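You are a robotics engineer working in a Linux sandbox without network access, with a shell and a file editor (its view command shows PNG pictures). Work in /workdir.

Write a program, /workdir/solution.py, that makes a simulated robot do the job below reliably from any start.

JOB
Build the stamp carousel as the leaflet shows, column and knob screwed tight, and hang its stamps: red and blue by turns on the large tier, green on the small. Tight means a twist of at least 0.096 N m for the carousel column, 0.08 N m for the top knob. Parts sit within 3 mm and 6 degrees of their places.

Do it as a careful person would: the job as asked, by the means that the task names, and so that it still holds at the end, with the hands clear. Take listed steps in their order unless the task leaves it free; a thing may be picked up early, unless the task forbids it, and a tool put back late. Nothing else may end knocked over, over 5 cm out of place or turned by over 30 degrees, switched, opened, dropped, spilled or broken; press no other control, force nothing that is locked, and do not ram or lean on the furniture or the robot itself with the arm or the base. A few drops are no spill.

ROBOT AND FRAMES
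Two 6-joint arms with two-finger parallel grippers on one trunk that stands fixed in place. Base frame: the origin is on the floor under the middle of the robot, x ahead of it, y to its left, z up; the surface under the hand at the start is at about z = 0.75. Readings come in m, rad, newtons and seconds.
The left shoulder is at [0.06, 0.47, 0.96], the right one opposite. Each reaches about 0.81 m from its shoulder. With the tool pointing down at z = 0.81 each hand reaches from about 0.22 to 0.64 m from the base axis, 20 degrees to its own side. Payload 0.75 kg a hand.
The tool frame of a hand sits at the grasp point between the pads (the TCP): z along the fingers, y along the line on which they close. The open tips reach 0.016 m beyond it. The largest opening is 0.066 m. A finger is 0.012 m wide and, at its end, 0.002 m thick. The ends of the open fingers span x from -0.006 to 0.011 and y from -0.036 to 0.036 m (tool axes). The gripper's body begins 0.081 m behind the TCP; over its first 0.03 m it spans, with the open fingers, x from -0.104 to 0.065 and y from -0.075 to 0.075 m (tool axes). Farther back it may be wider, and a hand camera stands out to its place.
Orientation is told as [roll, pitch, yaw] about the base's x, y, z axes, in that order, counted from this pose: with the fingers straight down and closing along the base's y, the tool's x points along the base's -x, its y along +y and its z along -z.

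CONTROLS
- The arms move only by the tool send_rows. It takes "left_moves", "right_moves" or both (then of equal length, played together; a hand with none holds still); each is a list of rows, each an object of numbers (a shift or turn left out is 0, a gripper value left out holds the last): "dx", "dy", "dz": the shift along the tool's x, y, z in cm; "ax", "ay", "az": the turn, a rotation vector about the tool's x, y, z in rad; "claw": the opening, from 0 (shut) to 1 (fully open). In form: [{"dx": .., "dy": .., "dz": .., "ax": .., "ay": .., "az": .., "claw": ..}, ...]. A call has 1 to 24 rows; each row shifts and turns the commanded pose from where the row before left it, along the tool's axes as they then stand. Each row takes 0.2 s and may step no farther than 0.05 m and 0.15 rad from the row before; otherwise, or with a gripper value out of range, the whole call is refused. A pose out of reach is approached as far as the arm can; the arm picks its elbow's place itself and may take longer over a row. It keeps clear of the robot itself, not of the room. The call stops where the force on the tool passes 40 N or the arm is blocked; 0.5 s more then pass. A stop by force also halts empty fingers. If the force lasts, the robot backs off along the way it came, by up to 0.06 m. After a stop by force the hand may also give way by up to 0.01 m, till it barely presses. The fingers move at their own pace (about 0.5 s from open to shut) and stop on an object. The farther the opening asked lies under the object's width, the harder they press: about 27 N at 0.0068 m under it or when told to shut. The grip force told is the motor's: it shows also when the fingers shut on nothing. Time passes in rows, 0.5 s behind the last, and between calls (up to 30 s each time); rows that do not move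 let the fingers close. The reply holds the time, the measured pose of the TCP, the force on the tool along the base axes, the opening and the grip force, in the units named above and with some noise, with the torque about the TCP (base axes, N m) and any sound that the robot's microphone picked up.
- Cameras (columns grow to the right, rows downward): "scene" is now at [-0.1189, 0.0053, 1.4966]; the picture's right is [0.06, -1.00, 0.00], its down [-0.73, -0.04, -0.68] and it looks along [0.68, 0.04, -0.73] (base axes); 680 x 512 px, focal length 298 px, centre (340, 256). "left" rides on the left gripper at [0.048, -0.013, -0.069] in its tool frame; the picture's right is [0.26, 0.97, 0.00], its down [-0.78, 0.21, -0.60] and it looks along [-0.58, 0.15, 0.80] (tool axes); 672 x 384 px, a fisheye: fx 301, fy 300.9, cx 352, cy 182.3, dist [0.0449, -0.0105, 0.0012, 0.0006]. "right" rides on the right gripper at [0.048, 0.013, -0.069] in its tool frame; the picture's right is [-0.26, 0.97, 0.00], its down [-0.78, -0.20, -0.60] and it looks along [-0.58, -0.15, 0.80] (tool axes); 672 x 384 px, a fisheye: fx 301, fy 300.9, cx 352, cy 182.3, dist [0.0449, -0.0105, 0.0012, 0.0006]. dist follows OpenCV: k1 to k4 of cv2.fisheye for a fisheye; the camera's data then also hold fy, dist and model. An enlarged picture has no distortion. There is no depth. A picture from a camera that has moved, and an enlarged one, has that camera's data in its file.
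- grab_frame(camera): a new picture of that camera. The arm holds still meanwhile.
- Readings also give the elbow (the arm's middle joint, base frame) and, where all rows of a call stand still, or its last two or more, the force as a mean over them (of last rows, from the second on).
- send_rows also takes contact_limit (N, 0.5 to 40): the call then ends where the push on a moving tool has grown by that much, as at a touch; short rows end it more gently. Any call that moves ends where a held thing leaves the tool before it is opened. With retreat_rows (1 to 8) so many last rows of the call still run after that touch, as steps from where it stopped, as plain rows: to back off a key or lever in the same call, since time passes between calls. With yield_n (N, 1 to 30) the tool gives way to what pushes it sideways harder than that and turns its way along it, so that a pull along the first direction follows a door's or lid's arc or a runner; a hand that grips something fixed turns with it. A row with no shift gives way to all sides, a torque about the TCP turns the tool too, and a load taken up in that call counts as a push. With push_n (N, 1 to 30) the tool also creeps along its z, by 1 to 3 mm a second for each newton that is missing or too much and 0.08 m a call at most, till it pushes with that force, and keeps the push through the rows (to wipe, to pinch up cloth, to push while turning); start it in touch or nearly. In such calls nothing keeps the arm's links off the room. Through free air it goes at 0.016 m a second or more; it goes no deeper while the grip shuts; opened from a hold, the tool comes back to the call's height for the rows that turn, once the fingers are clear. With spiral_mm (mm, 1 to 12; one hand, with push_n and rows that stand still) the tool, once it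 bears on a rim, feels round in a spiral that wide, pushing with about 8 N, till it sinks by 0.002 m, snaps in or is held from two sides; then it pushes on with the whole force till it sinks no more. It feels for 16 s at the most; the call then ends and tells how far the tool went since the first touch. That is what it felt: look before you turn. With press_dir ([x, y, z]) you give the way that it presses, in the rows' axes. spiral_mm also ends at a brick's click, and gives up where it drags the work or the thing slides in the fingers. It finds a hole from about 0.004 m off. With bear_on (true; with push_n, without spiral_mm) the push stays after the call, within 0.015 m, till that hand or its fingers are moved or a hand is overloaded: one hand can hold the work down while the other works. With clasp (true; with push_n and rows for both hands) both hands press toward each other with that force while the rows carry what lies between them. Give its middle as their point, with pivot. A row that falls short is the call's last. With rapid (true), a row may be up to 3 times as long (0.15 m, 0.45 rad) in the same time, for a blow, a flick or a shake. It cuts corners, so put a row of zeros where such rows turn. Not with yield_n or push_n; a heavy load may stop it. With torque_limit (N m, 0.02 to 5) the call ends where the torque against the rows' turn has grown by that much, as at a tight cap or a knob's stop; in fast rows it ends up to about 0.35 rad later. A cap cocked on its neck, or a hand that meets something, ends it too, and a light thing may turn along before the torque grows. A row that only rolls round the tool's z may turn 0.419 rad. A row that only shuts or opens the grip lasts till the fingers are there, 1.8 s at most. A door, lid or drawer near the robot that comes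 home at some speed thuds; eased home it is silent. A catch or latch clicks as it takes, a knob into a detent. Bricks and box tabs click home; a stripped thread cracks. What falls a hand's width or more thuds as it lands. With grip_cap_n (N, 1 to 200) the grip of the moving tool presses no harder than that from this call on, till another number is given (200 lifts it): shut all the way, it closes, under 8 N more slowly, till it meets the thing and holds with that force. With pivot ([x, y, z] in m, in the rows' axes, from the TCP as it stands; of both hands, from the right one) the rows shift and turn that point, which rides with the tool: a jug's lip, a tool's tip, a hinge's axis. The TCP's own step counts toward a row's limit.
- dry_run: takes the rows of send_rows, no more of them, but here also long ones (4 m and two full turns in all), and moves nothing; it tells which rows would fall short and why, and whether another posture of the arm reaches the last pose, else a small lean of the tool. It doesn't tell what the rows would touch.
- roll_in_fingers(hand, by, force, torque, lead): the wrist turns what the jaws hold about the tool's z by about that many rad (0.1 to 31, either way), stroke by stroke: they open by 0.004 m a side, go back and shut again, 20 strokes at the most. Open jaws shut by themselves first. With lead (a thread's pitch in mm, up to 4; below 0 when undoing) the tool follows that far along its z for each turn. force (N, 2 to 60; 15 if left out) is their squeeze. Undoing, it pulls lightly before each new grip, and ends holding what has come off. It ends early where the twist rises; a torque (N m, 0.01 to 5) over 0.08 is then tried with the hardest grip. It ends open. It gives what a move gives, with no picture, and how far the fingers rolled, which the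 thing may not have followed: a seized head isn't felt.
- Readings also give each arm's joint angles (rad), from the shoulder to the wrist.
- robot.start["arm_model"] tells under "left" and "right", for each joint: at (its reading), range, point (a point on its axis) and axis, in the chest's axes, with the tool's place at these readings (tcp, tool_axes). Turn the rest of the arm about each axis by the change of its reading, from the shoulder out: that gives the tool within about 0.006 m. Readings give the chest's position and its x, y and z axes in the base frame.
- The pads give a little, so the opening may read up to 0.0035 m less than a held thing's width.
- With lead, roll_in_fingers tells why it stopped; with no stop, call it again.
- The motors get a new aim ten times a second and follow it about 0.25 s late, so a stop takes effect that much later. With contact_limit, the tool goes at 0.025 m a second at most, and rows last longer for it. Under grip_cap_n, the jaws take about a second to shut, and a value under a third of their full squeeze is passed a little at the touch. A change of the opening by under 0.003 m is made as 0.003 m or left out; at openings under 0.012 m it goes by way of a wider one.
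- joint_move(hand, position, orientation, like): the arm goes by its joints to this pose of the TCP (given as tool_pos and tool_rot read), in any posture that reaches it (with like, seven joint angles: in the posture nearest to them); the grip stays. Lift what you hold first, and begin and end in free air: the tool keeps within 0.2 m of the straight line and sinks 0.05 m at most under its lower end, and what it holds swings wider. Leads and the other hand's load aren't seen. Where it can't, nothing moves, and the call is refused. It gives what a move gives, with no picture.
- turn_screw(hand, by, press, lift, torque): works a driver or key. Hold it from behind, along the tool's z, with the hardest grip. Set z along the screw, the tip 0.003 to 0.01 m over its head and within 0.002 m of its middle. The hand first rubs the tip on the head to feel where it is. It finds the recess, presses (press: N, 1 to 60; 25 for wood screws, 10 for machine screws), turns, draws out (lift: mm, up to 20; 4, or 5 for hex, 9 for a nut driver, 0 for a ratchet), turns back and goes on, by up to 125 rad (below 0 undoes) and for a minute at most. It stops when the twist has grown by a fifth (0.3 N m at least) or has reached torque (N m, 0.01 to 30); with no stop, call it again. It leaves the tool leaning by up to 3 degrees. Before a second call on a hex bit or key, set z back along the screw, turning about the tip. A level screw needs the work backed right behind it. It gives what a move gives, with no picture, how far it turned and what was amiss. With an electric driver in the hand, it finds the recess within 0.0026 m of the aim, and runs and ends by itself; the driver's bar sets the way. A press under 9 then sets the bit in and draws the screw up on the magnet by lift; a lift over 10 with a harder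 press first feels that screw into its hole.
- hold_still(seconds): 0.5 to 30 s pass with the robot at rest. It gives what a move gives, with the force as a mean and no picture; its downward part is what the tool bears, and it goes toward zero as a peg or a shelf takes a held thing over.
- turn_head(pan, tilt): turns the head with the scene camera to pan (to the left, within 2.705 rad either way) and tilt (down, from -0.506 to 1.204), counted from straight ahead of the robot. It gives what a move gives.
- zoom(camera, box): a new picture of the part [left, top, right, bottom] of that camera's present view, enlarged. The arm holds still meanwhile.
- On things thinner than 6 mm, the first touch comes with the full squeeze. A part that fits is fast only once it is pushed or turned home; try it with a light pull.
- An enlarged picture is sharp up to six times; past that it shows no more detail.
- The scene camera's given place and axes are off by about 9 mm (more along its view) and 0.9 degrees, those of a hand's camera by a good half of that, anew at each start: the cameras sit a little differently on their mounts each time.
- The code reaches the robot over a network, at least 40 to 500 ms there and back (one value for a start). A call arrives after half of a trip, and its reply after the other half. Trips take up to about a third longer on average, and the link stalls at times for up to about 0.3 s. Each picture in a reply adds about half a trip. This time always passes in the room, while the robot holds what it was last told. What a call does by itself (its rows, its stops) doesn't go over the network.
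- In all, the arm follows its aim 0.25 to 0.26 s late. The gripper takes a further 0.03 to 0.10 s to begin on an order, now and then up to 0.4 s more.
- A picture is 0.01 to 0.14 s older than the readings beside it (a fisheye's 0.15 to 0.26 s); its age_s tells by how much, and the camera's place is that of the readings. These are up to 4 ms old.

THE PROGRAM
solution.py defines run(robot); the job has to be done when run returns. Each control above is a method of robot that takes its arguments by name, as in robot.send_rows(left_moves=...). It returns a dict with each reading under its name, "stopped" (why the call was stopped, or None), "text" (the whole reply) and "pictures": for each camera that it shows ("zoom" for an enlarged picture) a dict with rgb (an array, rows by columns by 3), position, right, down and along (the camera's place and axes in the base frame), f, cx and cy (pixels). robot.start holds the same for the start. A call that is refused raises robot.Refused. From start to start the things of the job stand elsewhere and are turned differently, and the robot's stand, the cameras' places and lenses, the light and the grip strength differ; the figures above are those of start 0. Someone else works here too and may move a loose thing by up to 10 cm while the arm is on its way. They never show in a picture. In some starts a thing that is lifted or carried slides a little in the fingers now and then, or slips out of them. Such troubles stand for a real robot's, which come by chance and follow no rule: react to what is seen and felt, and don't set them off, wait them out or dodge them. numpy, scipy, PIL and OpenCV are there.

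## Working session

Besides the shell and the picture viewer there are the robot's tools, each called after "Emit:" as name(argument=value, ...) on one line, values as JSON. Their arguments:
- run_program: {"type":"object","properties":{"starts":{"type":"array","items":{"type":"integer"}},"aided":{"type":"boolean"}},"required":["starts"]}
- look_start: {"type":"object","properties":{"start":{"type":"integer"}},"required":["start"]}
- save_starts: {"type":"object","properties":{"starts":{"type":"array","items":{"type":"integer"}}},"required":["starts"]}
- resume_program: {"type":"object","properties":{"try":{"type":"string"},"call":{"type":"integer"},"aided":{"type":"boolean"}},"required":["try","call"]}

Start 0 reads:
t: 0.0
left_tool_pos: [0.3147, 0.1612, 1.0668]
left_tool_rot: [0.012, 0.009, -0.003]
left_force: [-0.1, -0.2, 0.6]
left_ft_torque: [-0.01, -0.01, 0.01]
left_finger_gap: 0.0661
left_grip_force: 0.1
left_joint angles: [0.881, 0.152, 0.0, 1.356, 0.0, 1.649, 0.876]
left_elbow: [0.126, 0.3899, 1.2479]
right_tool_pos: [0.345, -0.0699, 0.974]
right_tool_rot: [-0.014, 0.009, 0.003]
right_force: [-0.4, 1.2, -0.5]
right_ft_torque: [-0.03, 0.0, -0.03]
right_finger_gap: 0.0661
right_grip_force: 0.1
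right_joint angles: [0.951, 0.497, 0.0, 1.145, 0.0, 1.517, 0.946]
right_elbow: [0.173, -0.311, 1.1951]
chest position: [-0.0002, 0.0, 0.96]
chest axes: [[1.0, -0.0002, 0.0], [0.0002, 1.0, 0.0], [0.0, 0.0, 1.0]]
head pan, tilt: [0.061, 0.824]
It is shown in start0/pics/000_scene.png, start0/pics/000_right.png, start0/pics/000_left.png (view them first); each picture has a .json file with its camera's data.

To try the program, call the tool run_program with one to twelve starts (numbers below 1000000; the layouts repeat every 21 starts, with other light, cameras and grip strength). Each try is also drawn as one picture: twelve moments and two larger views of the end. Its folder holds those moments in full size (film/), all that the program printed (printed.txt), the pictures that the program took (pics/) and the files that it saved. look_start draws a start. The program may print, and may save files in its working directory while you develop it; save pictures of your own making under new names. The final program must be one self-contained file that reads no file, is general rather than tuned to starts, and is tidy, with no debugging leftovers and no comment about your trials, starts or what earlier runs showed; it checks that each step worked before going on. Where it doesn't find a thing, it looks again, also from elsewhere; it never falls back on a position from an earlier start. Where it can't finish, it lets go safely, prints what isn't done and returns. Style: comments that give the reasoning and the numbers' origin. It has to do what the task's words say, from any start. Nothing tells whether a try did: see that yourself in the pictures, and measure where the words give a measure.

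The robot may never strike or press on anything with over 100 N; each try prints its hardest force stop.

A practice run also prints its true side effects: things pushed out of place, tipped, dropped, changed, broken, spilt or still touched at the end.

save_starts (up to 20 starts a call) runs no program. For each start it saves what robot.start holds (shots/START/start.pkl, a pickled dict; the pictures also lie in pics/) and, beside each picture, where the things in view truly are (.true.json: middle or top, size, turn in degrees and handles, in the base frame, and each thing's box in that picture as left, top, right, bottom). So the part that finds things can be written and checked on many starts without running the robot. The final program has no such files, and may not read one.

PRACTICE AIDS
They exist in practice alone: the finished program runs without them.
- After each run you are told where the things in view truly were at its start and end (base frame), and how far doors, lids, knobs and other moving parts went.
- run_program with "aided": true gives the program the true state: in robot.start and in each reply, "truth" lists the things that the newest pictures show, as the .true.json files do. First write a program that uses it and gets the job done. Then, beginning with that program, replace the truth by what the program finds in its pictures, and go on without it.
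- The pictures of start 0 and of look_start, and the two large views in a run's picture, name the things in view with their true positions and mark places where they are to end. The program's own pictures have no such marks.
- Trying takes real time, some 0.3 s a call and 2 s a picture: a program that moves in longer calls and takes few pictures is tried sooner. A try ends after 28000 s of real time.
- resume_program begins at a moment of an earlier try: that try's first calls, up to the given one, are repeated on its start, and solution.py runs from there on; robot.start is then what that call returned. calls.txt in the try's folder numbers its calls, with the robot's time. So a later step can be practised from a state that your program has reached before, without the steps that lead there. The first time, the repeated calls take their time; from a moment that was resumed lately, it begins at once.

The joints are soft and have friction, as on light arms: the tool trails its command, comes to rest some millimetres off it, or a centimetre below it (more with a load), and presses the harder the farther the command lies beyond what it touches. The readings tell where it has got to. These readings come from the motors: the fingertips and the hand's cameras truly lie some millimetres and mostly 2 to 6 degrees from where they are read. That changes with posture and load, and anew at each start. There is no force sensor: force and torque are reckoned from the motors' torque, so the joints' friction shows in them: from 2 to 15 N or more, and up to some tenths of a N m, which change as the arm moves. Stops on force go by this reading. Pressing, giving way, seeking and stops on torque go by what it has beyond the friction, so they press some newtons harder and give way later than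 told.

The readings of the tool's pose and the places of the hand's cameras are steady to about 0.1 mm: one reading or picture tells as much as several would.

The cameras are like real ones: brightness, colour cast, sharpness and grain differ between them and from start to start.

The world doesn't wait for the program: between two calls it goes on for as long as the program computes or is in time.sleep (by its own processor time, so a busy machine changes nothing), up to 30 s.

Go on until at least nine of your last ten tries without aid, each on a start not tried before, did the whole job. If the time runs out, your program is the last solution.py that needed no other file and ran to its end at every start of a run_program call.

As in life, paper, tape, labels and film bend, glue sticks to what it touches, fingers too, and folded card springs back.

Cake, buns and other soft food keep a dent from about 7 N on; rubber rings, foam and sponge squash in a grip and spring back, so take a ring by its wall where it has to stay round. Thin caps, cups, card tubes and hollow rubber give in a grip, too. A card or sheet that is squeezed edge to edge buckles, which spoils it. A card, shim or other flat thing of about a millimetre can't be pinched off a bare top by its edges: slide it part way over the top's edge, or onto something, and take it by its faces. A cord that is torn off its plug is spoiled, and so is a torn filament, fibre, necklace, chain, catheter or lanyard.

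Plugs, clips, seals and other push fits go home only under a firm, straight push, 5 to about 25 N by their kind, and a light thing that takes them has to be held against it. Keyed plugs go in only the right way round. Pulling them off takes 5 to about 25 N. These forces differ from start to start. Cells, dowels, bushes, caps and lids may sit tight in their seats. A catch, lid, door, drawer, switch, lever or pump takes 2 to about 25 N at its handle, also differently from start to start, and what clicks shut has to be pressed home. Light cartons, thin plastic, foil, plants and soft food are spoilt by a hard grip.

```bash
cd /workdir; ls -laR . | head -50; cat start0/pics/*.json; nproc; free -g; python3 -c "import sys, numpy, scipy, cv2, PIL; print(sys.version, numpy.__version__, scipy.__version__, cv2.__version__, PIL.__version__)"
```

```text
.:
total 16
drwxr-xr-x  4 agent agent 4096 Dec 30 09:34 .
drwxr-xr-x 22 root  root  4096 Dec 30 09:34 ..
drwxr-xr-x  2 agent agent 4096 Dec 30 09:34 pics
drwxr-xr-x  3 agent agent 4096 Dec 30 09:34 start0

./pics:
total 8
drwxr-xr-x 2 agent agent 4096 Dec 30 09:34 .
drwxr-xr-x 4 agent agent 4096 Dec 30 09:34 ..

./start0:
total 12
drwxr-xr-x 3 agent agent 4096 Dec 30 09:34 .
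drwxr-xr-x 4 agent agent 4096 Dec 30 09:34 ..
drwxr-xr-x 2 agent agent 4096 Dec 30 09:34 pics

./start0/pics:
total 1260
drwxr-xr-x 2 agent agent   4096 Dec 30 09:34 .
drwxr-xr-x 3 agent agent   4096 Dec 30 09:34 ..
-rw-r--r-- 1 agent agent    272 Jan  1  1970 000_left.json
-rw-r--r-- 1 agent agent 418731 Jan  1  1970 000_left.png
-rw-r--r-- 1 agent agent    277 Jan  1  1970 000_right.json
-rw-r--r-- 1 agent agent 421933 Jan  1  1970 000_right.png
-rw-r--r-- 1 agent agent    198 Jan  1  1970 000_scene.json
-rw-r--r-- 1 agent agent 420730 Jan  1  1970 000_scene.png
{"position": [0.2671, 0.1471, 1.1372], "right": [-0.2523, 0.9676, 0.0133], "down": [0.7813, 0.1955, 0.5927], "along": [0.5709, 0.16, -0.8053], "f": 301.0, "cx": 352.0, "cy": 182.3, "fy": 300.9, "dist": [0.0449, -0.0105, 0.0012, 0.0006], "model": "fisheye", "age_s": 0.224}{"position": [0.2985, -0.0565, 1.0434], "right": [0.2516, 0.9677, -0.0174], "down": [0.7817, -0.1925, 0.5932], "along": [0.5707, -0.1629, -0.8048], "f": 301.0, "cx": 352.0, "cy": 182.3, "fy": 300.9, "dist": [0.0449, -0.0105, 0.0012, 0.0006], "model": "fisheye", "age_s": 0.173}{"position": [-0.1189, 0.0053, 1.4966], "right": [0.0607, -0.9982, 0.0], "down": [-0.732, -0.0445, -0.6798], "along": [0.6786, 0.0413, -0.7334], "f": 298.0, "cx": 340.0, "cy": 256.0, "age_s": 0.047}2
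               total        used        free      shared  buff/cache   available
Mem:               3           0           3           0           0           3
Swap:              0           0           0
3.13.15 (main, Aug  5 2026, 12:25:43) [GCC 15.3.0] 2.3.5 1.16.1 4.12.0 12.3.0
```

View /workdir/start0/pics/000_scene.png

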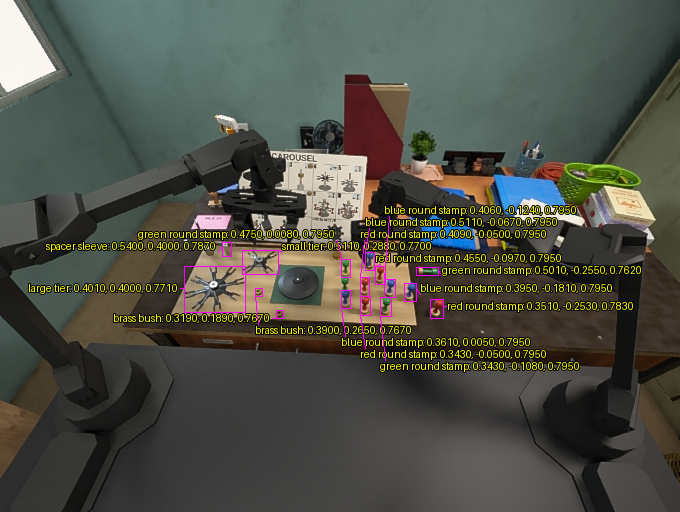

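View /workdir/start0/pics/000_right.png

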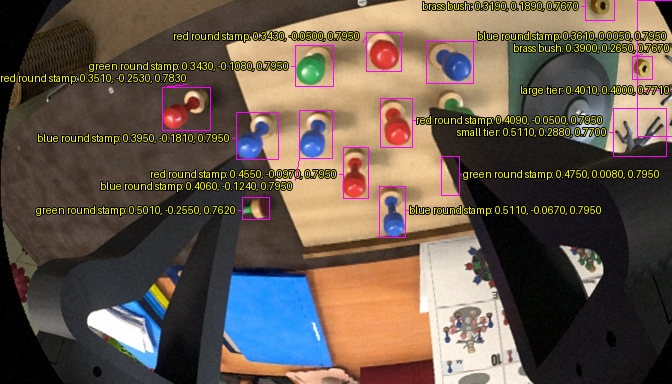

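View /workdir/start0/pics/000_left.png

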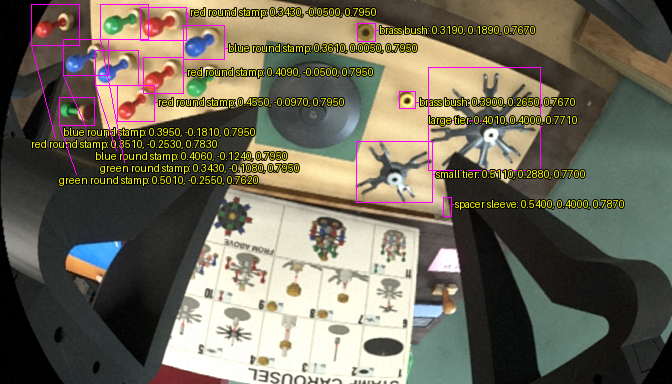

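Emit:
save_starts(starts=[0,1,2,3,4,5,6,7,8,9,10,11,12,13,14,15,16,17,18,19])

```text
shots/0: start.pkl, pics/000_scene.true.json, pics/000_right.true.json, pics/000_left.true.json
shots/1: start.pkl, pics/000_scene.true.json, pics/000_right.true.json, pics/000_left.true.json
shots/2: start.pkl, pics/000_scene.true.json, pics/000_right.true.json, pics/000_left.true.json
shots/3: start.pkl, pics/000_scene.true.json, pics/000_right.true.json, pics/000_left.true.json
shots/4: start.pkl, pics/000_scene.true.json, pics/000_right.true.json, pics/000_left.true.json
shots/5: start.pkl, pics/000_scene.true.json, pics/000_right.true.json, pics/000_left.true.json
shots/6: start.pkl, pics/000_scene.true.json, pics/000_right.true.json, pics/000_left.true.json
shots/7: start.pkl, pics/000_scene.true.json, pics/000_right.true.json, pics/000_left.true.json
shots/8: start.pkl, pics/000_scene.true.json, pics/000_right.true.json, pics/000_left.true.json
shots/9: start.pkl, pics/000_scene.true.json, pics/000_right.true.json, pics/000_left.true.json
shots/10: start.pkl, pics/000_scene.true.json, pics/000_right.true.json, pics/000_left.true.json
shots/11: start.pkl, pics/000_scene.true.json, pics/000_right.true.json, pics/000_left.true.json
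shots/12: start.pkl, pics/000_scene.true.json, pics/000_right.true.json, pics/000_left.true.json
shots/13: start.pkl, pics/000_scene.true.json, pics/000_right.true.json, pics/000_left.true.json
shots/14: start.pkl, pics/000_scene.true.json, pics/000_right.true.json, pics/000_left.true.json
shots/15: start.pkl, pics/000_scene.true.json, pics/000_right.true.json, pics/000_left.true.json
shots/16: start.pkl, pics/000_scene.true.json, pics/000_right.true.json, pics/000_left.true.json
shots/17: start.pkl, pics/000_scene.true.json, pics/000_right.true.json, pics/000_left.true.json
shots/18: start.pkl, pics/000_scene.true.json, pics/000_right.true.json, pics/000_left.true.json
shots/19: start.pkl, pics/000_scene.true.json, pics/000_right.true.json, pics/000_left.true.json
```

Emit:
look_start(start=1)

```text
t: 0.0
left_tool_pos: [0.2665, 0.112, 1.0698]
left_tool_rot: [0.014, 0.007, -0.004]
left_force: [-0.1, 0.1, 0.4]
left_ft_torque: [-0.02, -0.02, 0.02]
left_finger_gap: 0.066
left_grip_force: 0.1
left_joint angles: [1.047, 0.199, 0.0, 1.281, 0.0, 1.677, 1.042]
left_elbow: [0.1189, 0.3681, 1.2421]
right_tool_pos: [0.3082, -0.1732, 1.0572]
right_tool_rot: [-0.014, 0.007, 0.002]
right_force: [0.3, 1.0, -1.2]
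right_ft_torque: [0.03, -0.04, -0.01]
right_finger_gap: 0.066
right_grip_force: 0.0
right_joint angles: [0.876, 0.103, 0.0, 1.454, -0.003, 1.6, 0.873]
right_elbow: [0.117, -0.401, 1.2519]
chest position: [0.0001, 0.0, 0.96]
chest axes: [[1.0, -0.0002, 0.0], [0.0002, 1.0, 0.0], [0.0, 0.0, 1.0]]
head pan, tilt: [-0.005, 0.846]
pictures: runs/002_start1/pics/000_scene.png, runs/002_start1/pics/000_right.png, runs/002_start1/pics/000_left.png
```

```bash
cd /workdir; ls shots/0 shots/0/pics; python3 -c "
import json
for s in [0,1]:
    d=json.load(open(f'shots/{s}/pics/000_scene.true.json'))
    print(type(d))
    if isinstance(d,dict):
        for k,v in d.items():
            if isinstance(v,list):
                for x in v: print(x)
            else: print(k,v)
    else:
        for x in d: print(x)
"; python3 -c "
import pickle
d=pickle.load(open('shots/0/start.pkl','rb'))
for k,v in d.items():
    if k!='pictures': print(k,':',v)
print({k:{kk:(vv if kk!='rgb' else vv.shape) for kk,vv in v.items()} for k,v in d['pictures'].items()})
"
```

```text
shots/0:
pics
start.pkl

shots/0/pics:
000_left.json
000_left.png
000_left.true.json
000_right.json
000_right.png
000_right.true.json
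000_scene.json
000_scene.png
000_scene.true.json
<class 'dict'>
time_s 0.0
{'name': 'brass bush', 'centre': [0.319, 0.189, 0.767], 'size': [0.02, 0.02, 0.01], 'yaw': -80.0, 'tilt': 0, 'foot_top_z': [0.762, 0.772], 'box': [276, 310, 283, 318]}
{'name': 'brass bush', 'centre': [0.39, 0.265, 0.767], 'size': [0.02, 0.02, 0.01], 'yaw': -90.0, 'tilt': 0, 'foot_top_z': [0.762, 0.772], 'box': [255, 288, 262, 296]}
{'name': 'spacer sleeve', 'centre': [0.54, 0.4, 0.787], 'size': [0.016, 0.016, 0.05], 'yaw': -90.0, 'tilt': 0, 'foot_top_z': [0.762, 0.812], 'box': [222, 242, 231, 256]}
{'name': 'large tier', 'centre': [0.401, 0.4, 0.771], 'size': [0.174, 0.174, 0.019], 'yaw': -68.0, 'tilt': 0, 'foot_top_z': [0.762, 0.781], 'box': [184, 266, 245, 312]}
{'name': 'small tier', 'centre': [0.511, 0.288, 0.77], 'size': [0.122, 0.122, 0.017], 'yaw': -45.0, 'tilt': 0, 'foot_top_z': [0.762, 0.779], 'box': [242, 250, 278, 274]}
{'name': 'red round stamp', 'centre': [0.409, -0.05, 0.795], 'size': [0.026, 0.026, 0.066], 'yaw': -90.0, 'tilt': 0, 'foot_top_z': [0.762, 0.827], 'box': [360, 277, 369, 296]}
{'name': 'blue round stamp', 'centre': [0.361, 0.005, 0.795], 'size': [0.026, 0.026, 0.066], 'yaw': 112.0, 'tilt': 0, 'foot_top_z': [0.762, 0.827], 'box': [341, 290, 350, 308]}
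{'name': 'red round stamp', 'centre': [0.455, -0.097, 0.795], 'size': [0.026, 0.026, 0.066], 'yaw': 135.0, 'tilt': 0, 'foot_top_z': [0.762, 0.827], 'box': [375, 266, 385, 284]}
{'name': 'blue round stamp', 'centre': [0.395, -0.181, 0.795], 'size': [0.026, 0.026, 0.066], 'yaw': -170.0, 'tilt': 0, 'foot_top_z': [0.762, 0.827], 'box': [404, 283, 416, 301]}
{'name': 'red round stamp', 'centre': [0.351, -0.253, 0.783], 'size': [0.026, 0.026, 0.066], 'yaw': 72.0, 'tilt': 0, 'foot_top_z': [0.75, 0.815], 'box': [430, 299, 443, 318]}
{'name': 'blue round stamp', 'centre': [0.511, -0.067, 0.795], 'size': [0.026, 0.026, 0.066], 'yaw': -143.0, 'tilt': 0, 'foot_top_z': [0.762, 0.827], 'box': [365, 252, 374, 270]}
{'name': 'red round stamp', 'centre': [0.343, -0.05, 0.795], 'size': [0.026, 0.026, 0.066], 'yaw': -90.0, 'tilt': 0, 'foot_top_z': [0.762, 0.827], 'box': [360, 296, 370, 315]}
{'name': 'blue round stamp', 'centre': [0.406, -0.124, 0.795], 'size': [0.026, 0.026, 0.066], 'yaw': -93.0, 'tilt': 0, 'foot_top_z': [0.762, 0.827], 'box': [384, 279, 395, 297]}
{'name': 'green round stamp', 'centre': [0.475, 0.008, 0.795], 'size': [0.026, 0.026, 0.066], 'yaw': -90.0, 'tilt': 0, 'foot_top_z': [0.762, 0.827], 'box': [341, 259, 350, 277]}
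{'name': 'green round stamp', 'centre': [0.343, -0.108, 0.795], 'size': [0.026, 0.026, 0.066], 'yaw': -90.0, 'tilt': 0, 'foot_top_z': [0.762, 0.827], 'box': [380, 297, 391, 316]}
{'name': 'green round stamp', 'centre': [0.501, -0.255, 0.762], 'size': [0.026, 0.026, 0.066], 'yaw': 5.0, 'tilt': 92, 'foot_top_z': [0.742, 0.781], 'box': [416, 267, 438, 275]}
<class 'dict'>
time_s 0.0
{'name': 'brass bush', 'centre': [0.337, 0.168, 0.767], 'size': [0.02, 0.02, 0.01], 'yaw': -90.0, 'tilt': 0, 'foot_top_z': [0.762, 0.772], 'box': [279, 302, 286, 308]}
{'name': 'brass bush', 'centre': [0.39, 0.165, 0.767], 'size': [0.02, 0.02, 0.01], 'yaw': -90.0, 'tilt': 0, 'foot_top_z': [0.762, 0.772], 'box': [282, 288, 288, 295]}
{'name': 'spacer sleeve', 'centre': [0.547, 0.418, 0.775], 'size': [0.016, 0.016, 0.05], 'yaw': 84.0, 'tilt': 0, 'foot_top_z': [0.75, 0.8], 'box': [218, 251, 226, 262]}
{'name': 'large tier', 'centre': [0.401, 0.3, 0.771], 'size': [0.174, 0.174, 0.019], 'yaw': -68.0, 'tilt': 0, 'foot_top_z': [0.762, 0.781], 'box': [219, 270, 272, 312]}
{'name': 'small tier', 'centre': [0.511, 0.188, 0.77], 'size': [0.122, 0.122, 0.017], 'yaw': -45.0, 'tilt': 0, 'foot_top_z': [0.762, 0.779], 'box': [268, 254, 296, 276]}
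{'name': 'red round stamp', 'centre': [0.409, -0.15, 0.795], 'size': [0.026, 0.026, 0.066], 'yaw': -90.0, 'tilt': 0, 'foot_top_z': [0.762, 0.827], 'box': [373, 273, 382, 289]}
{'name': 'blue round stamp', 'centre': [0.351, -0.076, 0.795], 'size': [0.026, 0.026, 0.066], 'yaw': -81.0, 'tilt': 0, 'foot_top_z': [0.762, 0.827], 'box': [353, 288, 361, 304]}
{'name': 'red round stamp', 'centre': [0.521, -0.197, 0.795], 'size': [0.026, 0.026, 0.066], 'yaw': 49.0, 'tilt': 0, 'foot_top_z': [0.762, 0.827], 'box': [382, 249, 390, 264]}
{'name': 'blue round stamp', 'centre': [0.402, -0.308, 0.783], 'size': [0.026, 0.026, 0.066], 'yaw': -98.0, 'tilt': 0, 'foot_top_z': [0.75, 0.815], 'box': [419, 276, 429, 292]}
{'name': 'red round stamp', 'centre': [0.333, -0.317, 0.783], 'size': [0.026, 0.026, 0.066], 'yaw': -62.0, 'tilt': 0, 'foot_top_z': [0.75, 0.815], 'box': [425, 293, 437, 309]}
{'name': 'blue round stamp', 'centre': [0.452, -0.176, 0.795], 'size': [0.026, 0.026, 0.066], 'yaw': 162.0, 'tilt': 0, 'foot_top_z': [0.762, 0.827], 'box': [380, 263, 388, 279]}
{'name': 'red round stamp', 'centre': [0.361, -0.149, 0.795], 'size': [0.026, 0.026, 0.066], 'yaw': 147.0, 'tilt': 0, 'foot_top_z': [0.762, 0.827], 'box': [375, 285, 384, 301]}
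{'name': 'blue round stamp', 'centre': [0.409, -0.208, 0.795], 'size': [0.026, 0.026, 0.066], 'yaw': -90.0, 'tilt': 0, 'foot_top_z': [0.762, 0.827], 'box': [390, 273, 400, 288]}
{'name': 'green round stamp', 'centre': [0.492, -0.129, 0.795], 'size': [0.026, 0.026, 0.066], 'yaw': -105.0, 'tilt': 0, 'foot_top_z': [0.762, 0.827], 'box': [365, 254, 373, 270]}
{'name': 'green round stamp', 'centre': [0.343, -0.208, 0.795], 'size': [0.026, 0.026, 0.066], 'yaw': -90.0, 'tilt': 0, 'foot_top_z': [0.762, 0.827], 'box': [393, 289, 403, 305]}
{'name': 'green round stamp', 'centre': [0.502, -0.313, 0.783], 'size': [0.026, 0.026, 0.066], 'yaw': -136.0, 'tilt': 0, 'foot_top_z': [0.75, 0.815], 'box': [413, 254, 423, 269]}
stopped : None
text : t: 0.0
left_tool_pos: [0.3147, 0.1612, 1.0668]
left_tool_rot: [0.012, 0.009, -0.003]
left_force: [-0.1, -0.2, 0.6]
left_ft_torque: [-0.01, -0.01, 0.01]
left_finger_gap: 0.0661
left_grip_force: 0.1
left_joint angles: [0.881, 0.152, 0.0, 1.356, 0.0, 1.649, 0.876]
left_elbow: [0.126, 0.3899, 1.2479]
right_tool_pos: [0.345, -0.0699, 0.974]
right_tool_rot: [-0.014, 0.009, 0.003]
right_force: [-0.4, 1.2, -0.5]
right_ft_torque: [-0.03, 0.0, -0.03]
right_finger_gap: 0.0661
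right_grip_force: 0.1
right_joint angles: [0.951, 0.497, 0.0, 1.145, 0.0, 1.517, 0.946]
right_elbow: [0.173, -0.311, 1.1951]
chest position: [-0.0002, 0.0, 0.96]
chest axes: [[1.0, -0.0002, 0.0], [0.0002, 1.0, 0.0], [0.0, 0.0, 1.0]]
head pan, tilt: [0.061, 0.824]
t : 0.0
left_tool_pos : [0.3147, 0.1612, 1.0668]
left_tool_rot : [0.012, 0.009, -0.003]
left_force : [-0.1, -0.2, 0.6]
left_ft_torque : [-0.01, -0.01, 0.01]
left_finger_gap : 0.0661
left_grip_force : 0.1
left_joint angles : [0.881, 0.152, 0.0, 1.356, 0.0, 1.649, 0.876]
left_elbow : [0.126, 0.3899, 1.2479]
right_tool_pos : [0.345, -0.0699, 0.974]
right_tool_rot : [-0.014, 0.009, 0.003]
right_force : [-0.4, 1.2, -0.5]
right_ft_torque : [-0.03, 0.0, -0.03]
right_finger_gap : 0.0661
right_grip_force : 0.1
right_joint angles : [0.951, 0.497, 0.0, 1.145, 0.0, 1.517, 0.946]
right_elbow : [0.173, -0.311, 1.1951]
chest position : [-0.0002, 0.0, 0.96]
chest axes : [[1.0, -0.0002, 0.0], [0.0002, 1.0, 0.0], [0.0, 0.0, 1.0]]
head pan, tilt : [0.061, 0.824]
arm_model : {'left': {'at': [0.88122, 0.15149, 0.0, 1.35595, -0.00017, 1.65003, 0.87668], 'range': [[-3.05433, 3.05433], [-1.81514, 1.22173], [0.0, 0.0], [0.03491, 3.10669], [-3.05433, 3.05433], [-1.8326, 2.19911], [-3.05433, 3.05433]], 'point': [[0.06, 0.47, -0.0481], [0.06, 0.47, 0.0], [0.06, 0.47, 0.0], [0.1262, 0.3897, 0.2876], [0.2532, 0.2357, 0.3002], [0.3167, 0.1587, 0.3066], [0.3157, 0.16, 0.2018]], 'axis': [[0.0, 0.0, -1.0], [0.7715, 0.6362, 0.0], [0.0, 0.0, 0.0], [0.7715, 0.6362, 0.0], [-0.6349, 0.77, -0.0633], [0.7715, 0.6362, 0.0002], [0.01, -0.0124, 0.9999]], 'slides': [False, False, False, False, False, False, False], 'tcp': [0.3148, 0.1611, 0.1068], 'tool_axes': [[-1.0, 0.0037, 0.0092], [0.0038, 0.9999, 0.0124], [-0.0092, 0.0124, -0.9999]]}, 'right': {'at':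 [0.9519, 0.49812, 0.0, 1.14476, -0.00017, 1.51669, 0.94667], 'range': [[-3.05433, 3.05433], [-1.81514, 1.22173], [0.0, 0.0], [0.03491, 3.10669], [-3.05433, 3.05433], [-1.8326, 2.19911], [-3.05433, 3.05433]], 'point': [[0.06, -0.47, -0.048], [0.06, -0.47, 0.0], [0.06, -0.47, 0.0], [0.1735, -0.3106, 0.2351], [0.2892, -0.1481, 0.2207], [0.3471, -0.0669, 0.2135], [0.346, -0.0685, 0.1087]], 'axis': [[0.0, 0.0, 1.0], [-0.8146, 0.5801, 0.0], [0.0, 0.0, 0.0], [-0.8146, 0.5801, 0.0], [0.5786, 0.8124, -0.0721], [-0.8146, 0.5801, -0.0002], [-0.0103, -0.0148, -0.9998]], 'slides': [False, False, False, False, False, False, False], 'tcp': [0.3451, -0.0699, 0.0138], 'tool_axes': [[-0.9999, -0.0045, 0.0096], [-0.0046, 0.9999, -0.0148], [-0.0095, -0.0148, -0.9998]]}}
{'scene': {'position': array([-0.1189,  0.0053,  1.4966]), 'right': array([ 0.0607, -0.9982,  0.    ]), 'down': array([-0.732 , -0.0445, -0.6798]), 'along': array([ 0.6786,  0.0413, -0.7334]), 'f': 298.0, 'cx': 340.0, 'cy': 256.0, 'age_s': 0.047, 'rgb': (512, 680, 3)}, 'right': {'position': array([ 0.2985, -0.0565,  1.0434]), 'right': array([ 0.2516,  0.9677, -0.0174]), 'down': array([ 0.7817, -0.1925,  0.5932]), 'along': array([ 0.5707, -0.1629, -0.8048]), 'f': 301.0, 'cx': 352.0, 'cy': 182.3, 'fy': 300.9, 'dist': array([ 0.0449, -0.0105,  0.0012,  0.0006]), 'model': 'fisheye', 'age_s': 0.173, 'rgb': (384, 672, 3)}, 'left': {'position': array([0.2671, 0.1471, 1.1372]), 'right': array([-0.2523,  0.9676,  0.0133]), 'down': array([0.7813, 0.1955, 0.5927]), 'along': array([ 0.5709,  0.16  , -0.8053]), 'f': 301.0, 'cx': 352.0, 'cy': 182.3, 'fy': 300.9, 'dist': array([ 0.0449, -0.0105,  0.0012,  0.0006]), 'model': 'fisheye', 'age_s': 0.224, 'rgb': (384, 672, 3)}}
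```

View /workdir/runs/002_start1/pics/000_scene.png

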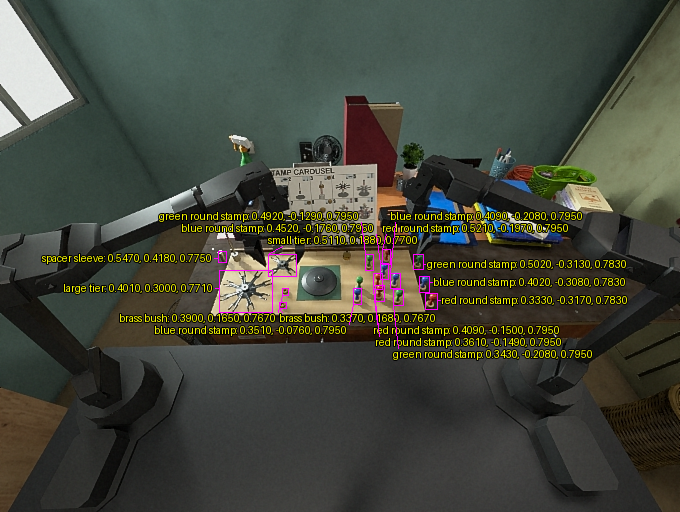

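```bash
cd /workdir; cat > show_truth.py <<'EOF'
import json,sys,glob
for s in map(int,sys.argv[1:]):
    seen={}
    for cam in ['scene','left','right']:
        d=json.load(open(f'shots/{s}/pics/000_{cam}.true.json'))
        for k,v in d.items():
            if isinstance(v,list):
                for x in v: seen[(x['name'],tuple(x.get('centre',x.get('top',[]))))]=x
    print('--',s,len(seen))
    print('; '.join(f"{k[0].replace(' round stamp','')} {k[1][0]:.3f},{k[1][1]:.3f},{x['foot_top_z'][0]:.3f}"+(f" T{x['tilt']}" if x['tilt'] else '')+(f" y{x['yaw']:.0f}" if 'tier' in k[0] else '') for k,x in sorted(seen.items())))
EOF
python3 show_truth.py $(seq 0 19); python3 - <<'EOF'
import json,glob
names={}
for f in glob.glob('/workdir/shots/*/pics/*.true.json'):
    d=json.load(open(f))
    for k,v in d.items():
        if isinstance(v,list):
            for x in v: names.setdefault(x['name'],x)
        elif k!='time_s': print(k,v)
for k,v in names.items(): print(v)
EOF
```

```text
-- 0 16
blue 0.361,0.005,0.762; blue 0.395,-0.181,0.762; blue 0.406,-0.124,0.762; blue 0.511,-0.067,0.762; brass bush 0.319,0.189,0.762; brass bush 0.390,0.265,0.762; green 0.343,-0.108,0.762; green 0.475,0.008,0.762; green 0.501,-0.255,0.742 T92; large tier 0.401,0.400,0.762 y-68; red 0.343,-0.050,0.762; red 0.351,-0.253,0.750; red 0.409,-0.050,0.762; red 0.455,-0.097,0.762; small tier 0.511,0.288,0.762 y-45; spacer sleeve 0.540,0.400,0.762
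-- 1 16
blue 0.351,-0.076,0.762; blue 0.402,-0.308,0.750; blue 0.409,-0.208,0.762; blue 0.452,-0.176,0.762; brass bush 0.337,0.168,0.762; brass bush 0.390,0.165,0.762; green 0.343,-0.208,0.762; green 0.492,-0.129,0.762; green 0.502,-0.313,0.750; large tier 0.401,0.300,0.762 y-68; red 0.333,-0.317,0.750; red 0.361,-0.149,0.762; red 0.409,-0.150,0.762; red 0.521,-0.197,0.762; small tier 0.511,0.188,0.762 y-45; spacer sleeve 0.547,0.418,0.750
-- 2 16
blue 0.320,0.044,0.762; blue 0.432,-0.085,0.762; blue 0.443,-0.167,0.750; blue 0.475,0.000,0.762; brass bush 0.294,0.278,0.746 T90; brass bush 0.390,0.315,0.762; green 0.311,-0.058,0.762; green 0.512,0.048,0.762; green 0.518,-0.125,0.762; large tier 0.401,0.450,0.762 y-68; red 0.322,-0.102,0.762; red 0.348,-0.007,0.762; red 0.409,0.000,0.762; red 0.504,-0.068,0.762; small tier 0.511,0.338,0.762 y-45; spacer sleeve 0.538,0.589,0.750
-- 3 16
blue 0.269,0.017,0.762; blue 0.337,-0.108,0.762; blue 0.395,-0.213,0.750; blue 0.469,-0.086,0.762; brass bush 0.272,0.180,0.762; brass bush 0.340,0.265,0.762; green 0.258,-0.153,0.762; green 0.411,-0.026,0.762; green 0.468,-0.189,0.762; large tier 0.351,0.400,0.762 y-68; red 0.280,-0.245,0.750; red 0.282,-0.051,0.762; red 0.333,-0.051,0.762; red 0.425,-0.108,0.762; small tier 0.461,0.288,0.762 y-45; spacer sleeve 0.494,0.524,0.747 T90
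-- 4 16
blue 0.261,0.028,0.762; blue 0.336,-0.252,0.750; blue 0.359,-0.108,0.762; blue 0.425,-0.050,0.762; brass bush 0.261,0.168,0.762; brass bush 0.340,0.265,0.762; green 0.293,-0.108,0.762; green 0.403,-0.155,0.762; green 0.425,0.008,0.762; large tier 0.351,0.400,0.762 y-68; red 0.270,-0.247,0.742 T92; red 0.305,-0.059,0.762; red 0.359,-0.050,0.762; red 0.457,-0.114,0.762; small tier 0.461,0.288,0.762 y-45; spacer sleeve 0.526,0.547,0.750
-- 5 16
blue 0.343,-0.142,0.762; blue 0.360,-0.370,0.750; blue 0.387,-0.287,0.762; blue 0.475,-0.200,0.762; brass bush 0.316,0.105,0.762; brass bush 0.390,0.115,0.762; green 0.324,-0.260,0.762; green 0.475,-0.142,0.762; green 0.524,-0.387,0.750; large tier 0.401,0.250,0.762 y-68; red 0.311,-0.400,0.750; red 0.343,-0.200,0.762; red 0.409,-0.200,0.762; red 0.523,-0.247,0.762; small tier 0.511,0.138,0.762 y-45; spacer sleeve 0.540,0.250,0.762
-- 6 16
blue 0.343,-0.042,0.762; blue 0.388,-0.190,0.762; blue 0.413,-0.287,0.750; blue 0.475,-0.100,0.762; brass bush 0.390,0.215,0.762; brass bush 0.440,-0.049,0.762; green 0.333,-0.165,0.762; green 0.465,-0.307,0.742 T92; green 0.495,-0.060,0.762; large tier 0.401,0.350,0.762 y-68; red 0.365,-0.111,0.762; red 0.369,-0.314,0.750; red 0.409,-0.100,0.762; red 0.475,-0.158,0.762; small tier 0.511,0.238,0.762 y-45; spacer sleeve 0.568,0.467,0.750
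-- 7 16
blue 0.243,-0.042,0.762; blue 0.275,-0.293,0.750; blue 0.309,-0.158,0.762; blue 0.405,-0.096,0.762; brass bush 0.290,0.215,0.762; brass bush 0.458,0.115,0.762; green 0.212,-0.143,0.762; green 0.375,-0.042,0.762; green 0.395,-0.274,0.750; large tier 0.301,0.350,0.762 y-68; red 0.243,-0.216,0.762; red 0.243,-0.100,0.762; red 0.329,-0.110,0.762; red 0.393,-0.149,0.762; small tier 0.411,0.238,0.762 y-45; spacer sleeve 0.453,0.457,0.750
-- 8 16
blue 0.318,-0.076,0.762; blue 0.407,-0.232,0.762; blue 0.430,-0.288,0.762; blue 0.495,-0.160,0.762; brass bush 0.337,0.168,0.762; brass bush 0.390,0.165,0.762; green 0.334,-0.241,0.762; green 0.474,-0.073,0.762; green 0.493,-0.289,0.762; large tier 0.401,0.300,0.762 y-68; red 0.343,-0.150,0.762; red 0.359,-0.315,0.750; red 0.409,-0.150,0.762; red 0.521,-0.223,0.762; small tier 0.511,0.188,0.762 y-45; spacer sleeve 0.567,0.299,0.762
-- 9 16
blue 0.343,-0.092,0.762; blue 0.409,-0.208,0.762; blue 0.440,-0.274,0.762; blue 0.513,-0.150,0.762; brass bush 0.337,0.168,0.762; brass bush 0.390,0.165,0.762; green 0.374,-0.256,0.762; green 0.469,-0.066,0.762; green 0.523,-0.326,0.750; large tier 0.401,0.300,0.762 y-67; red 0.329,-0.146,0.762; red 0.379,-0.349,0.742 T92; red 0.409,-0.150,0.762; red 0.458,-0.208,0.762; small tier 0.511,0.188,0.762 y-45; spacer sleeve 0.579,0.436,0.750
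-- 10 16
blue 0.293,0.058,0.762; blue 0.359,-0.058,0.762; blue 0.360,-0.192,0.742 T92; blue 0.467,-0.004,0.762; brass bush 0.267,0.118,0.762; brass bush 0.340,0.315,0.762; green 0.293,-0.058,0.762; green 0.410,-0.177,0.750; green 0.425,0.058,0.762; large tier 0.351,0.450,0.762 y-68; red 0.281,-0.103,0.762; red 0.293,0.000,0.762; red 0.359,0.000,0.762; red 0.430,-0.084,0.762; small tier 0.461,0.338,0.762 y-45; spacer sleeve 0.498,0.473,0.762
-- 11 16
blue 0.343,0.008,0.762; blue 0.394,-0.209,0.750; blue 0.409,-0.108,0.762; blue 0.512,-0.048,0.762; brass bush 0.323,0.166,0.762; brass bush 0.390,0.265,0.762; green 0.343,-0.108,0.762; green 0.475,0.008,0.762; green 0.503,-0.210,0.750; large tier 0.401,0.400,0.762 y-68; red 0.343,-0.050,0.762; red 0.364,-0.258,0.750; red 0.409,-0.050,0.762; red 0.455,-0.076,0.762; small tier 0.511,0.288,0.762 y-45; spacer sleeve 0.541,0.527,0.750
-- 12 16
blue 0.243,-0.042,0.762; blue 0.311,-0.145,0.762; blue 0.345,-0.295,0.745 T92; blue 0.375,-0.100,0.762; brass bush 0.290,0.215,0.762; brass bush 0.433,0.115,0.762; green 0.254,-0.189,0.762; green 0.375,-0.042,0.762; green 0.412,-0.210,0.762; large tier 0.301,0.350,0.762 y-68; red 0.219,-0.236,0.762; red 0.261,-0.114,0.762; red 0.309,-0.100,0.762; red 0.360,-0.168,0.762; small tier 0.411,0.238,0.762 y-45; spacer sleeve 0.494,0.453,0.750
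-- 13 16
blue 0.307,-0.070,0.762; blue 0.409,-0.208,0.762; blue 0.424,-0.265,0.762; blue 0.521,-0.166,0.762; brass bush 0.317,0.097,0.762; brass bush 0.390,0.165,0.762; green 0.321,-0.195,0.762; green 0.475,-0.092,0.762; green 0.484,-0.286,0.762; large tier 0.401,0.300,0.762 y-68; red 0.343,-0.150,0.762; red 0.364,-0.294,0.762; red 0.409,-0.150,0.762; red 0.472,-0.235,0.762; small tier 0.511,0.188,0.762 y-45; spacer sleeve 0.495,0.448,0.750
-- 14 16
blue 0.311,0.057,0.762; blue 0.409,-0.116,0.762; blue 0.409,-0.058,0.762; blue 0.520,-0.001,0.762; brass bush 0.390,0.315,0.762; brass bush 0.546,0.180,0.762; green 0.357,-0.066,0.762; green 0.428,-0.179,0.750; green 0.475,0.058,0.762; large tier 0.401,0.450,0.762 y-68; red 0.310,-0.127,0.762; red 0.343,0.000,0.762; red 0.409,0.000,0.762; red 0.464,-0.068,0.762; small tier 0.511,0.338,0.762 y-45; spacer sleeve 0.577,0.558,0.750
-- 15 16
blue 0.343,-0.092,0.762; blue 0.393,-0.271,0.762; blue 0.432,-0.223,0.762; blue 0.475,-0.150,0.762; brass bush 0.307,0.160,0.762; brass bush 0.390,0.165,0.762; green 0.330,-0.193,0.762; green 0.486,-0.350,0.750; green 0.486,-0.080,0.762; large tier 0.401,0.300,0.762 y-68; red 0.333,-0.313,0.750; red 0.343,-0.150,0.762; red 0.393,-0.176,0.762; red 0.513,-0.201,0.762; small tier 0.511,0.188,0.762 y-45; spacer sleeve 0.580,0.406,0.750
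-- 16 16
blue 0.293,0.008,0.762; blue 0.319,-0.253,0.750; blue 0.321,-0.093,0.762; blue 0.425,-0.050,0.762; brass bush 0.243,0.101,0.746 T90; brass bush 0.340,0.265,0.762; green 0.263,-0.091,0.762; green 0.408,-0.262,0.750; green 0.409,-0.003,0.762; large tier 0.351,0.400,0.762 y-68; red 0.258,-0.180,0.762; red 0.293,-0.050,0.762; red 0.359,-0.050,0.762; red 0.457,-0.098,0.762; small tier 0.461,0.288,0.762 y-45; spacer sleeve 0.519,0.558,0.750
-- 17 16
blue 0.325,0.068,0.762; blue 0.409,-0.058,0.762; blue 0.456,-0.181,0.750; blue 0.475,0.000,0.762; brass bush 0.320,0.169,0.762; brass bush 0.390,0.315,0.762; green 0.343,-0.058,0.762; green 0.475,-0.116,0.762; green 0.507,0.069,0.762; large tier 0.401,0.450,0.762 y-68; red 0.333,-0.101,0.762; red 0.363,-0.012,0.762; red 0.409,0.000,0.762; red 0.475,-0.058,0.762; small tier 0.511,0.338,0.762 y-45; spacer sleeve 0.561,0.462,0.762
-- 18 16
blue 0.259,-0.093,0.762; blue 0.309,-0.208,0.762; blue 0.346,-0.360,0.750; blue 0.393,-0.164,0.762; brass bush 0.237,0.168,0.762; brass bush 0.290,0.165,0.762; green 0.252,-0.242,0.762; green 0.375,-0.092,0.762; green 0.404,-0.273,0.762; large tier 0.301,0.300,0.762 y-68; red 0.243,-0.150,0.762; red 0.285,-0.318,0.750; red 0.309,-0.150,0.762; red 0.375,-0.208,0.762; small tier 0.411,0.188,0.762 y-45; spacer sleeve 0.464,0.305,0.762
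-- 19 16
blue 0.262,-0.084,0.762; blue 0.363,-0.337,0.750; blue 0.372,-0.261,0.762; blue 0.427,-0.166,0.762; brass bush 0.262,0.013,0.762; brass bush 0.340,0.165,0.762; green 0.261,-0.220,0.762; green 0.413,-0.092,0.762; green 0.431,-0.286,0.762; large tier 0.351,0.300,0.762 y-68; red 0.267,-0.156,0.762; red 0.286,-0.326,0.750; red 0.337,-0.153,0.762; red 0.470,-0.237,0.762; small tier 0.461,0.188,0.762 y-45; spacer sleeve 0.518,0.428,0.750
{'name': 'brass bush', 'centre': [0.272, 0.18, 0.767], 'size': [0.02, 0.02, 0.01], 'yaw': 123.0, 'tilt': 0, 'foot_top_z': [0.762, 0.772], 'box': [301, 329, 308, 337]}
{'name': 'spacer sleeve', 'centre': [0.494, 0.524, 0.757], 'size': [0.016, 0.016, 0.05], 'yaw': 2.0, 'tilt': 90, 'foot_top_z': [0.747, 0.768], 'box': [218, 264, 234, 270]}
{'name': 'large tier', 'centre': [0.351, 0.4, 0.771], 'size': [0.174, 0.174, 0.019], 'yaw': -68.0, 'tilt': 0, 'foot_top_z': [0.762, 0.781], 'box': [214, 281, 271, 327]}
{'name': 'small tier', 'centre': [0.461, 0.288, 0.77], 'size': [0.122, 0.122, 0.017], 'yaw': -45.0, 'tilt': 0, 'foot_top_z': [0.762, 0.779], 'box': [269, 268, 304, 293]}
{'name': 'red round stamp', 'centre': [0.333, -0.051, 0.795], 'size': [0.026, 0.026, 0.066], 'yaw': 150.0, 'tilt': 0, 'foot_top_z': [0.762, 0.827], 'box': [381, 312, 391, 329]}
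{'name': 'blue round stamp', 'centre': [0.269, 0.017, 0.795], 'size': [0.026, 0.026, 0.066], 'yaw': 38.0, 'tilt': 0, 'foot_top_z': [0.762, 0.827], 'box': [356, 329, 365, 347]}
{'name': 'green round stamp', 'centre': [0.411, -0.026, 0.795], 'size': [0.026, 0.026, 0.066], 'yaw': -56.0, 'tilt': 0, 'foot_top_z': [0.762, 0.827], 'box': [374, 289, 384, 307]}
```

```bash
cd /workdir; cat > solution.py <<'EOF'
import numpy as np, json, pickle
from scipy.spatial.transform import Rotation as Rot
R0=np.diag([-1.,1,-1])
def rot_of(rpy): return Rot.from_euler('xyz',rpy).as_matrix()@R0
def rows_to(p0,Ra,p1,Rb,claw=None):
    rv=Rot.from_matrix(Ra.T@Rb).as_rotvec()
    n=int(max(1,np.ceil(np.linalg.norm(p1-p0)/0.04),np.ceil(np.linalg.norm(rv)/0.13)))
    rows=[];R=Ra
    for i in range(n):
        d=R.T@(p1-p0)/n*100
        r=dict(dx=d[0],dy=d[1],dz=d[2],ax=rv[0]/n,ay=rv[1]/n,az=rv[2]/n)
        if claw is not None: r['claw']=claw
        rows.append({k:float(v) for k,v in r.items()}); R=R@Rot.from_rotvec(rv/n).as_matrix()
    return rows
def run(robot):
    s=robot.start
    print(s.keys())
    print(s.get('truth'))
    def go(h,p,rpy,claw=None):
        nonlocal s
        s=robot.send_rows(**{h+'_moves':rows_to(np.array(s[h+'_tool_pos']),rot_of(s[h+'_tool_rot']),np.array(p),rot_of(rpy),claw)})
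        print(s['text'], list(s['pictures']))
    go('left',[0.25,0.65,1.05],[0,0,0])
    go('right',[0.25,-0.5,1.05],[0,0,0])
    r=robot.grab_frame(camera='scene'); print(r['text'],r.keys())
    for box in [[255,140,375,230],[255,150,315,195],[310,150,370,195],[255,185,315,230],[310,185,370,230],[170,200,290,290],[170,230,330,350],[300,230,460,350]]:
        r=robot.zoom(camera='scene',box=box); print(r['text'], {k:(v if k!='rgb' else v.shape) for k,v in r['pictures']['zoom'].items()})
    go('left',[0.42,0.17,0.98],[0,-0.6,0])
    r=robot.grab_frame(camera='left')
    for box in [[200,50,500,330],[200,50,360,200],[340,50,500,200],[200,180,360,330],[340,180,500,330]]:
        r=robot.zoom(camera='left',box=box); print(r['text'], {k:(v if k!='rgb' else v.shape) for k,v in r['pictures']['zoom'].items()})
EOF
```

```text
(no output)
```

Emit:
run_program(starts=[0], aided=true)

```text
start 0: the program ran to its end; ended at 13 s after 18 calls; force stops 0; side effects: none; picture: runs/003_start0/film.png
truly, at the start (base frame, m): brass bush middle [0.319, 0.189, 0.767], turned -80.0 degrees; brass bush middle [0.39, 0.265, 0.767], turned -90.0 degrees; spacer sleeve middle [0.54, 0.4, 0.787], turned -90.0 degrees; large tier middle [0.401, 0.4, 0.771], turned -68.0 degrees; small tier middle [0.511, 0.288, 0.77], turned -45.0 degrees; red round stamp middle [0.409, -0.05, 0.795], turned -90.0 degrees; blue round stamp middle [0.361, 0.005, 0.795], turned 112.0 degrees; red round stamp middle [0.455, -0.097, 0.795], turned 135.0 degrees; blue round stamp middle [0.395, -0.181, 0.795], turned -170.0 degrees; red round stamp middle [0.351, -0.253, 0.783], turned 72.0 degrees; blue round stamp middle [0.511, -0.067, 0.795], turned -143.0 degrees;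 red round stamp middle [0.343, -0.05, 0.795], turned -90.0 degrees; blue round stamp middle [0.406, -0.124, 0.795], turned -93.0 degrees; green round stamp middle [0.475, 0.008, 0.795], turned -90.0 degrees; green round stamp middle [0.343, -0.108, 0.795], turned -90.0 degrees; green round stamp middle [0.501, -0.255, 0.762], turned 5.0 degrees
truly, at the end (base frame, m): brass bush middle [0.319, 0.189, 0.767], turned -80.0 degrees; brass bush middle [0.39, 0.265, 0.767], turned -90.0 degrees; spacer sleeve middle [0.54, 0.4, 0.787], turned -90.0 degrees; large tier middle [0.401, 0.4, 0.771], turned -68.0 degrees; small tier middle [0.511, 0.288, 0.77], turned -45.0 degrees; red round stamp middle [0.409, -0.05, 0.795], turned -90.0 degrees; blue round stamp middle [0.361, 0.005, 0.795], turned 112.0 degrees; red round stamp middle [0.455, -0.097, 0.795], turned 135.0 degrees; blue round stamp middle [0.395, -0.181, 0.795], turned -170.0 degrees; red round stamp middle [0.351, -0.253, 0.783], turned 72.0 degrees; blue round stamp middle [0.511, -0.067, 0.795], turned -143.0 degrees; red round stamp middle [0.343, -0.05, 0.795], turned -90.0 degrees; blue round stamp middle [0.406, -0.124, 0.795], turned -93.0 degrees; green round stamp middle [0.475, 0.008, 0.795], turned -90.0 degrees; green round stamp middle [0.343, -0.108, 0.795], turned -90.0 degrees; green round stamp middle [0.501, -0.255, 0.762], turned 5.0 degrees
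ray([ 0.0609, -0.9981,  0.    ]), 'down': array([-0.732 , -0.0446, -0.6798]), 'along': array([ 0.6786,  0.0414, -0.7334]), 'f': 1266.7, 'cx': 170.0, 'cy': 111.5, 'age_s': 0.025, 'rgb': (512, 680, 3)}
t: 11.3
left_tool_pos: [0.4185, 0.1776, 0.9724]
left_tool_rot: [0.025, -0.592, -0.017]
left_force: [-2.5, 2.4, 0.3]
left_ft_torque: [-0.07, -0.01, -0.03]
left_finger_gap: 0.0661
left_grip_force: 0.1
left_joint angles: [0.874, 0.157, 0.0, 1.784, -0.593, 0.899, 1.169]
left_elbow: [0.1281, 0.3891, 1.2471]
right_tool_pos: [0.2502, -0.5008, 1.0477]
right_tool_rot: [0.021, 0.002, -0.002]
right_force: [1.5, -0.1, 0.1]
right_ft_torque: [-0.03, -0.04, -0.03]
right_finger_gap: 0.0661
right_grip_force: 0.1
right_joint angles: [-0.18, -0.55, 0.0, 2.119, 0.019, 1.58, -0.18]
right_elbow: [-0.0439, -0.4511, 1.247]
left joints allow a turn about the tool's z of: [4.189, -1.745]
chest position: [-0.0002, 0.0, 0.96]
chest axes: [[1.0, 0.0, 0.0], [0.0, 1.0, 0.0], [0.0, 0.0, 1.0]]
head pan, tilt: [0.061, 0.824] []
1.91 times; it has an f, cx and cy of its own {'position': array([0.3407, 0.1637, 1.0035]), 'right': array([-0.2101,  0.97  , -0.1223]), 'down': array([0.3071, 0.1842, 0.9337]), 'along': array([ 0.9282,  0.1586, -0.3365]), 'f': 575.6, 'cx': 341.1, 'cy': 316.0, 'age_s': 0.224, 'rgb': (672, 672, 3)}
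3.65 times; it has an f, cx and cy of its own {'position': array([0.3407, 0.1637, 1.0035]), 'right': array([-0.21  ,  0.97  , -0.1223]), 'down': array([0.307 , 0.1842, 0.9337]), 'along': array([ 0.9282,  0.1586, -0.3364]), 'f': 1099.5, 'cx': 640.9, 'cy': 580.0, 'age_s': 0.21, 'rgb': (672, 672, 3)}
3.68 times; it has an f, cx and cy of its own {'position': array([0.3408, 0.1637, 1.0035]), 'right': array([-0.21  ,  0.97  , -0.1224]), 'down': array([0.3069, 0.1842, 0.9337]), 'along': array([ 0.9282,  0.1586, -0.3364]), 'f': 1106.8, 'cx': 46.8, 'cy': 580.4, 'age_s': 0.239, 'rgb': (672, 672, 3)}
3.59 times; it has an f, cx and cy of its own {'position': array([0.3408, 0.1637, 1.0035]), 'right': array([-0.21  ,  0.97  , -0.1224]), 'down': array([0.3069, 0.1843, 0.9338]), 'along': array([ 0.9283,  0.1585, -0.3363]), 'f': 1081.3, 'cx': 640.9, 'cy': 28.6, 'age_s': 0.216, 'rgb': (672, 672, 3)}
3.62 times; it has an f, cx and cy of its own {'position': array([0.3408, 0.1636, 1.0036]), 'right': array([-0.21  ,  0.97  , -0.1225]), 'down': array([0.3068, 0.1843, 0.9338]), 'along': array([ 0.9283,  0.1585, -0.3363]), 'f': 1088.4, 'cx': 46.5, 'cy': 28.1, 'age_s': 0.235, 'rgb': (672, 672, 3)}
```

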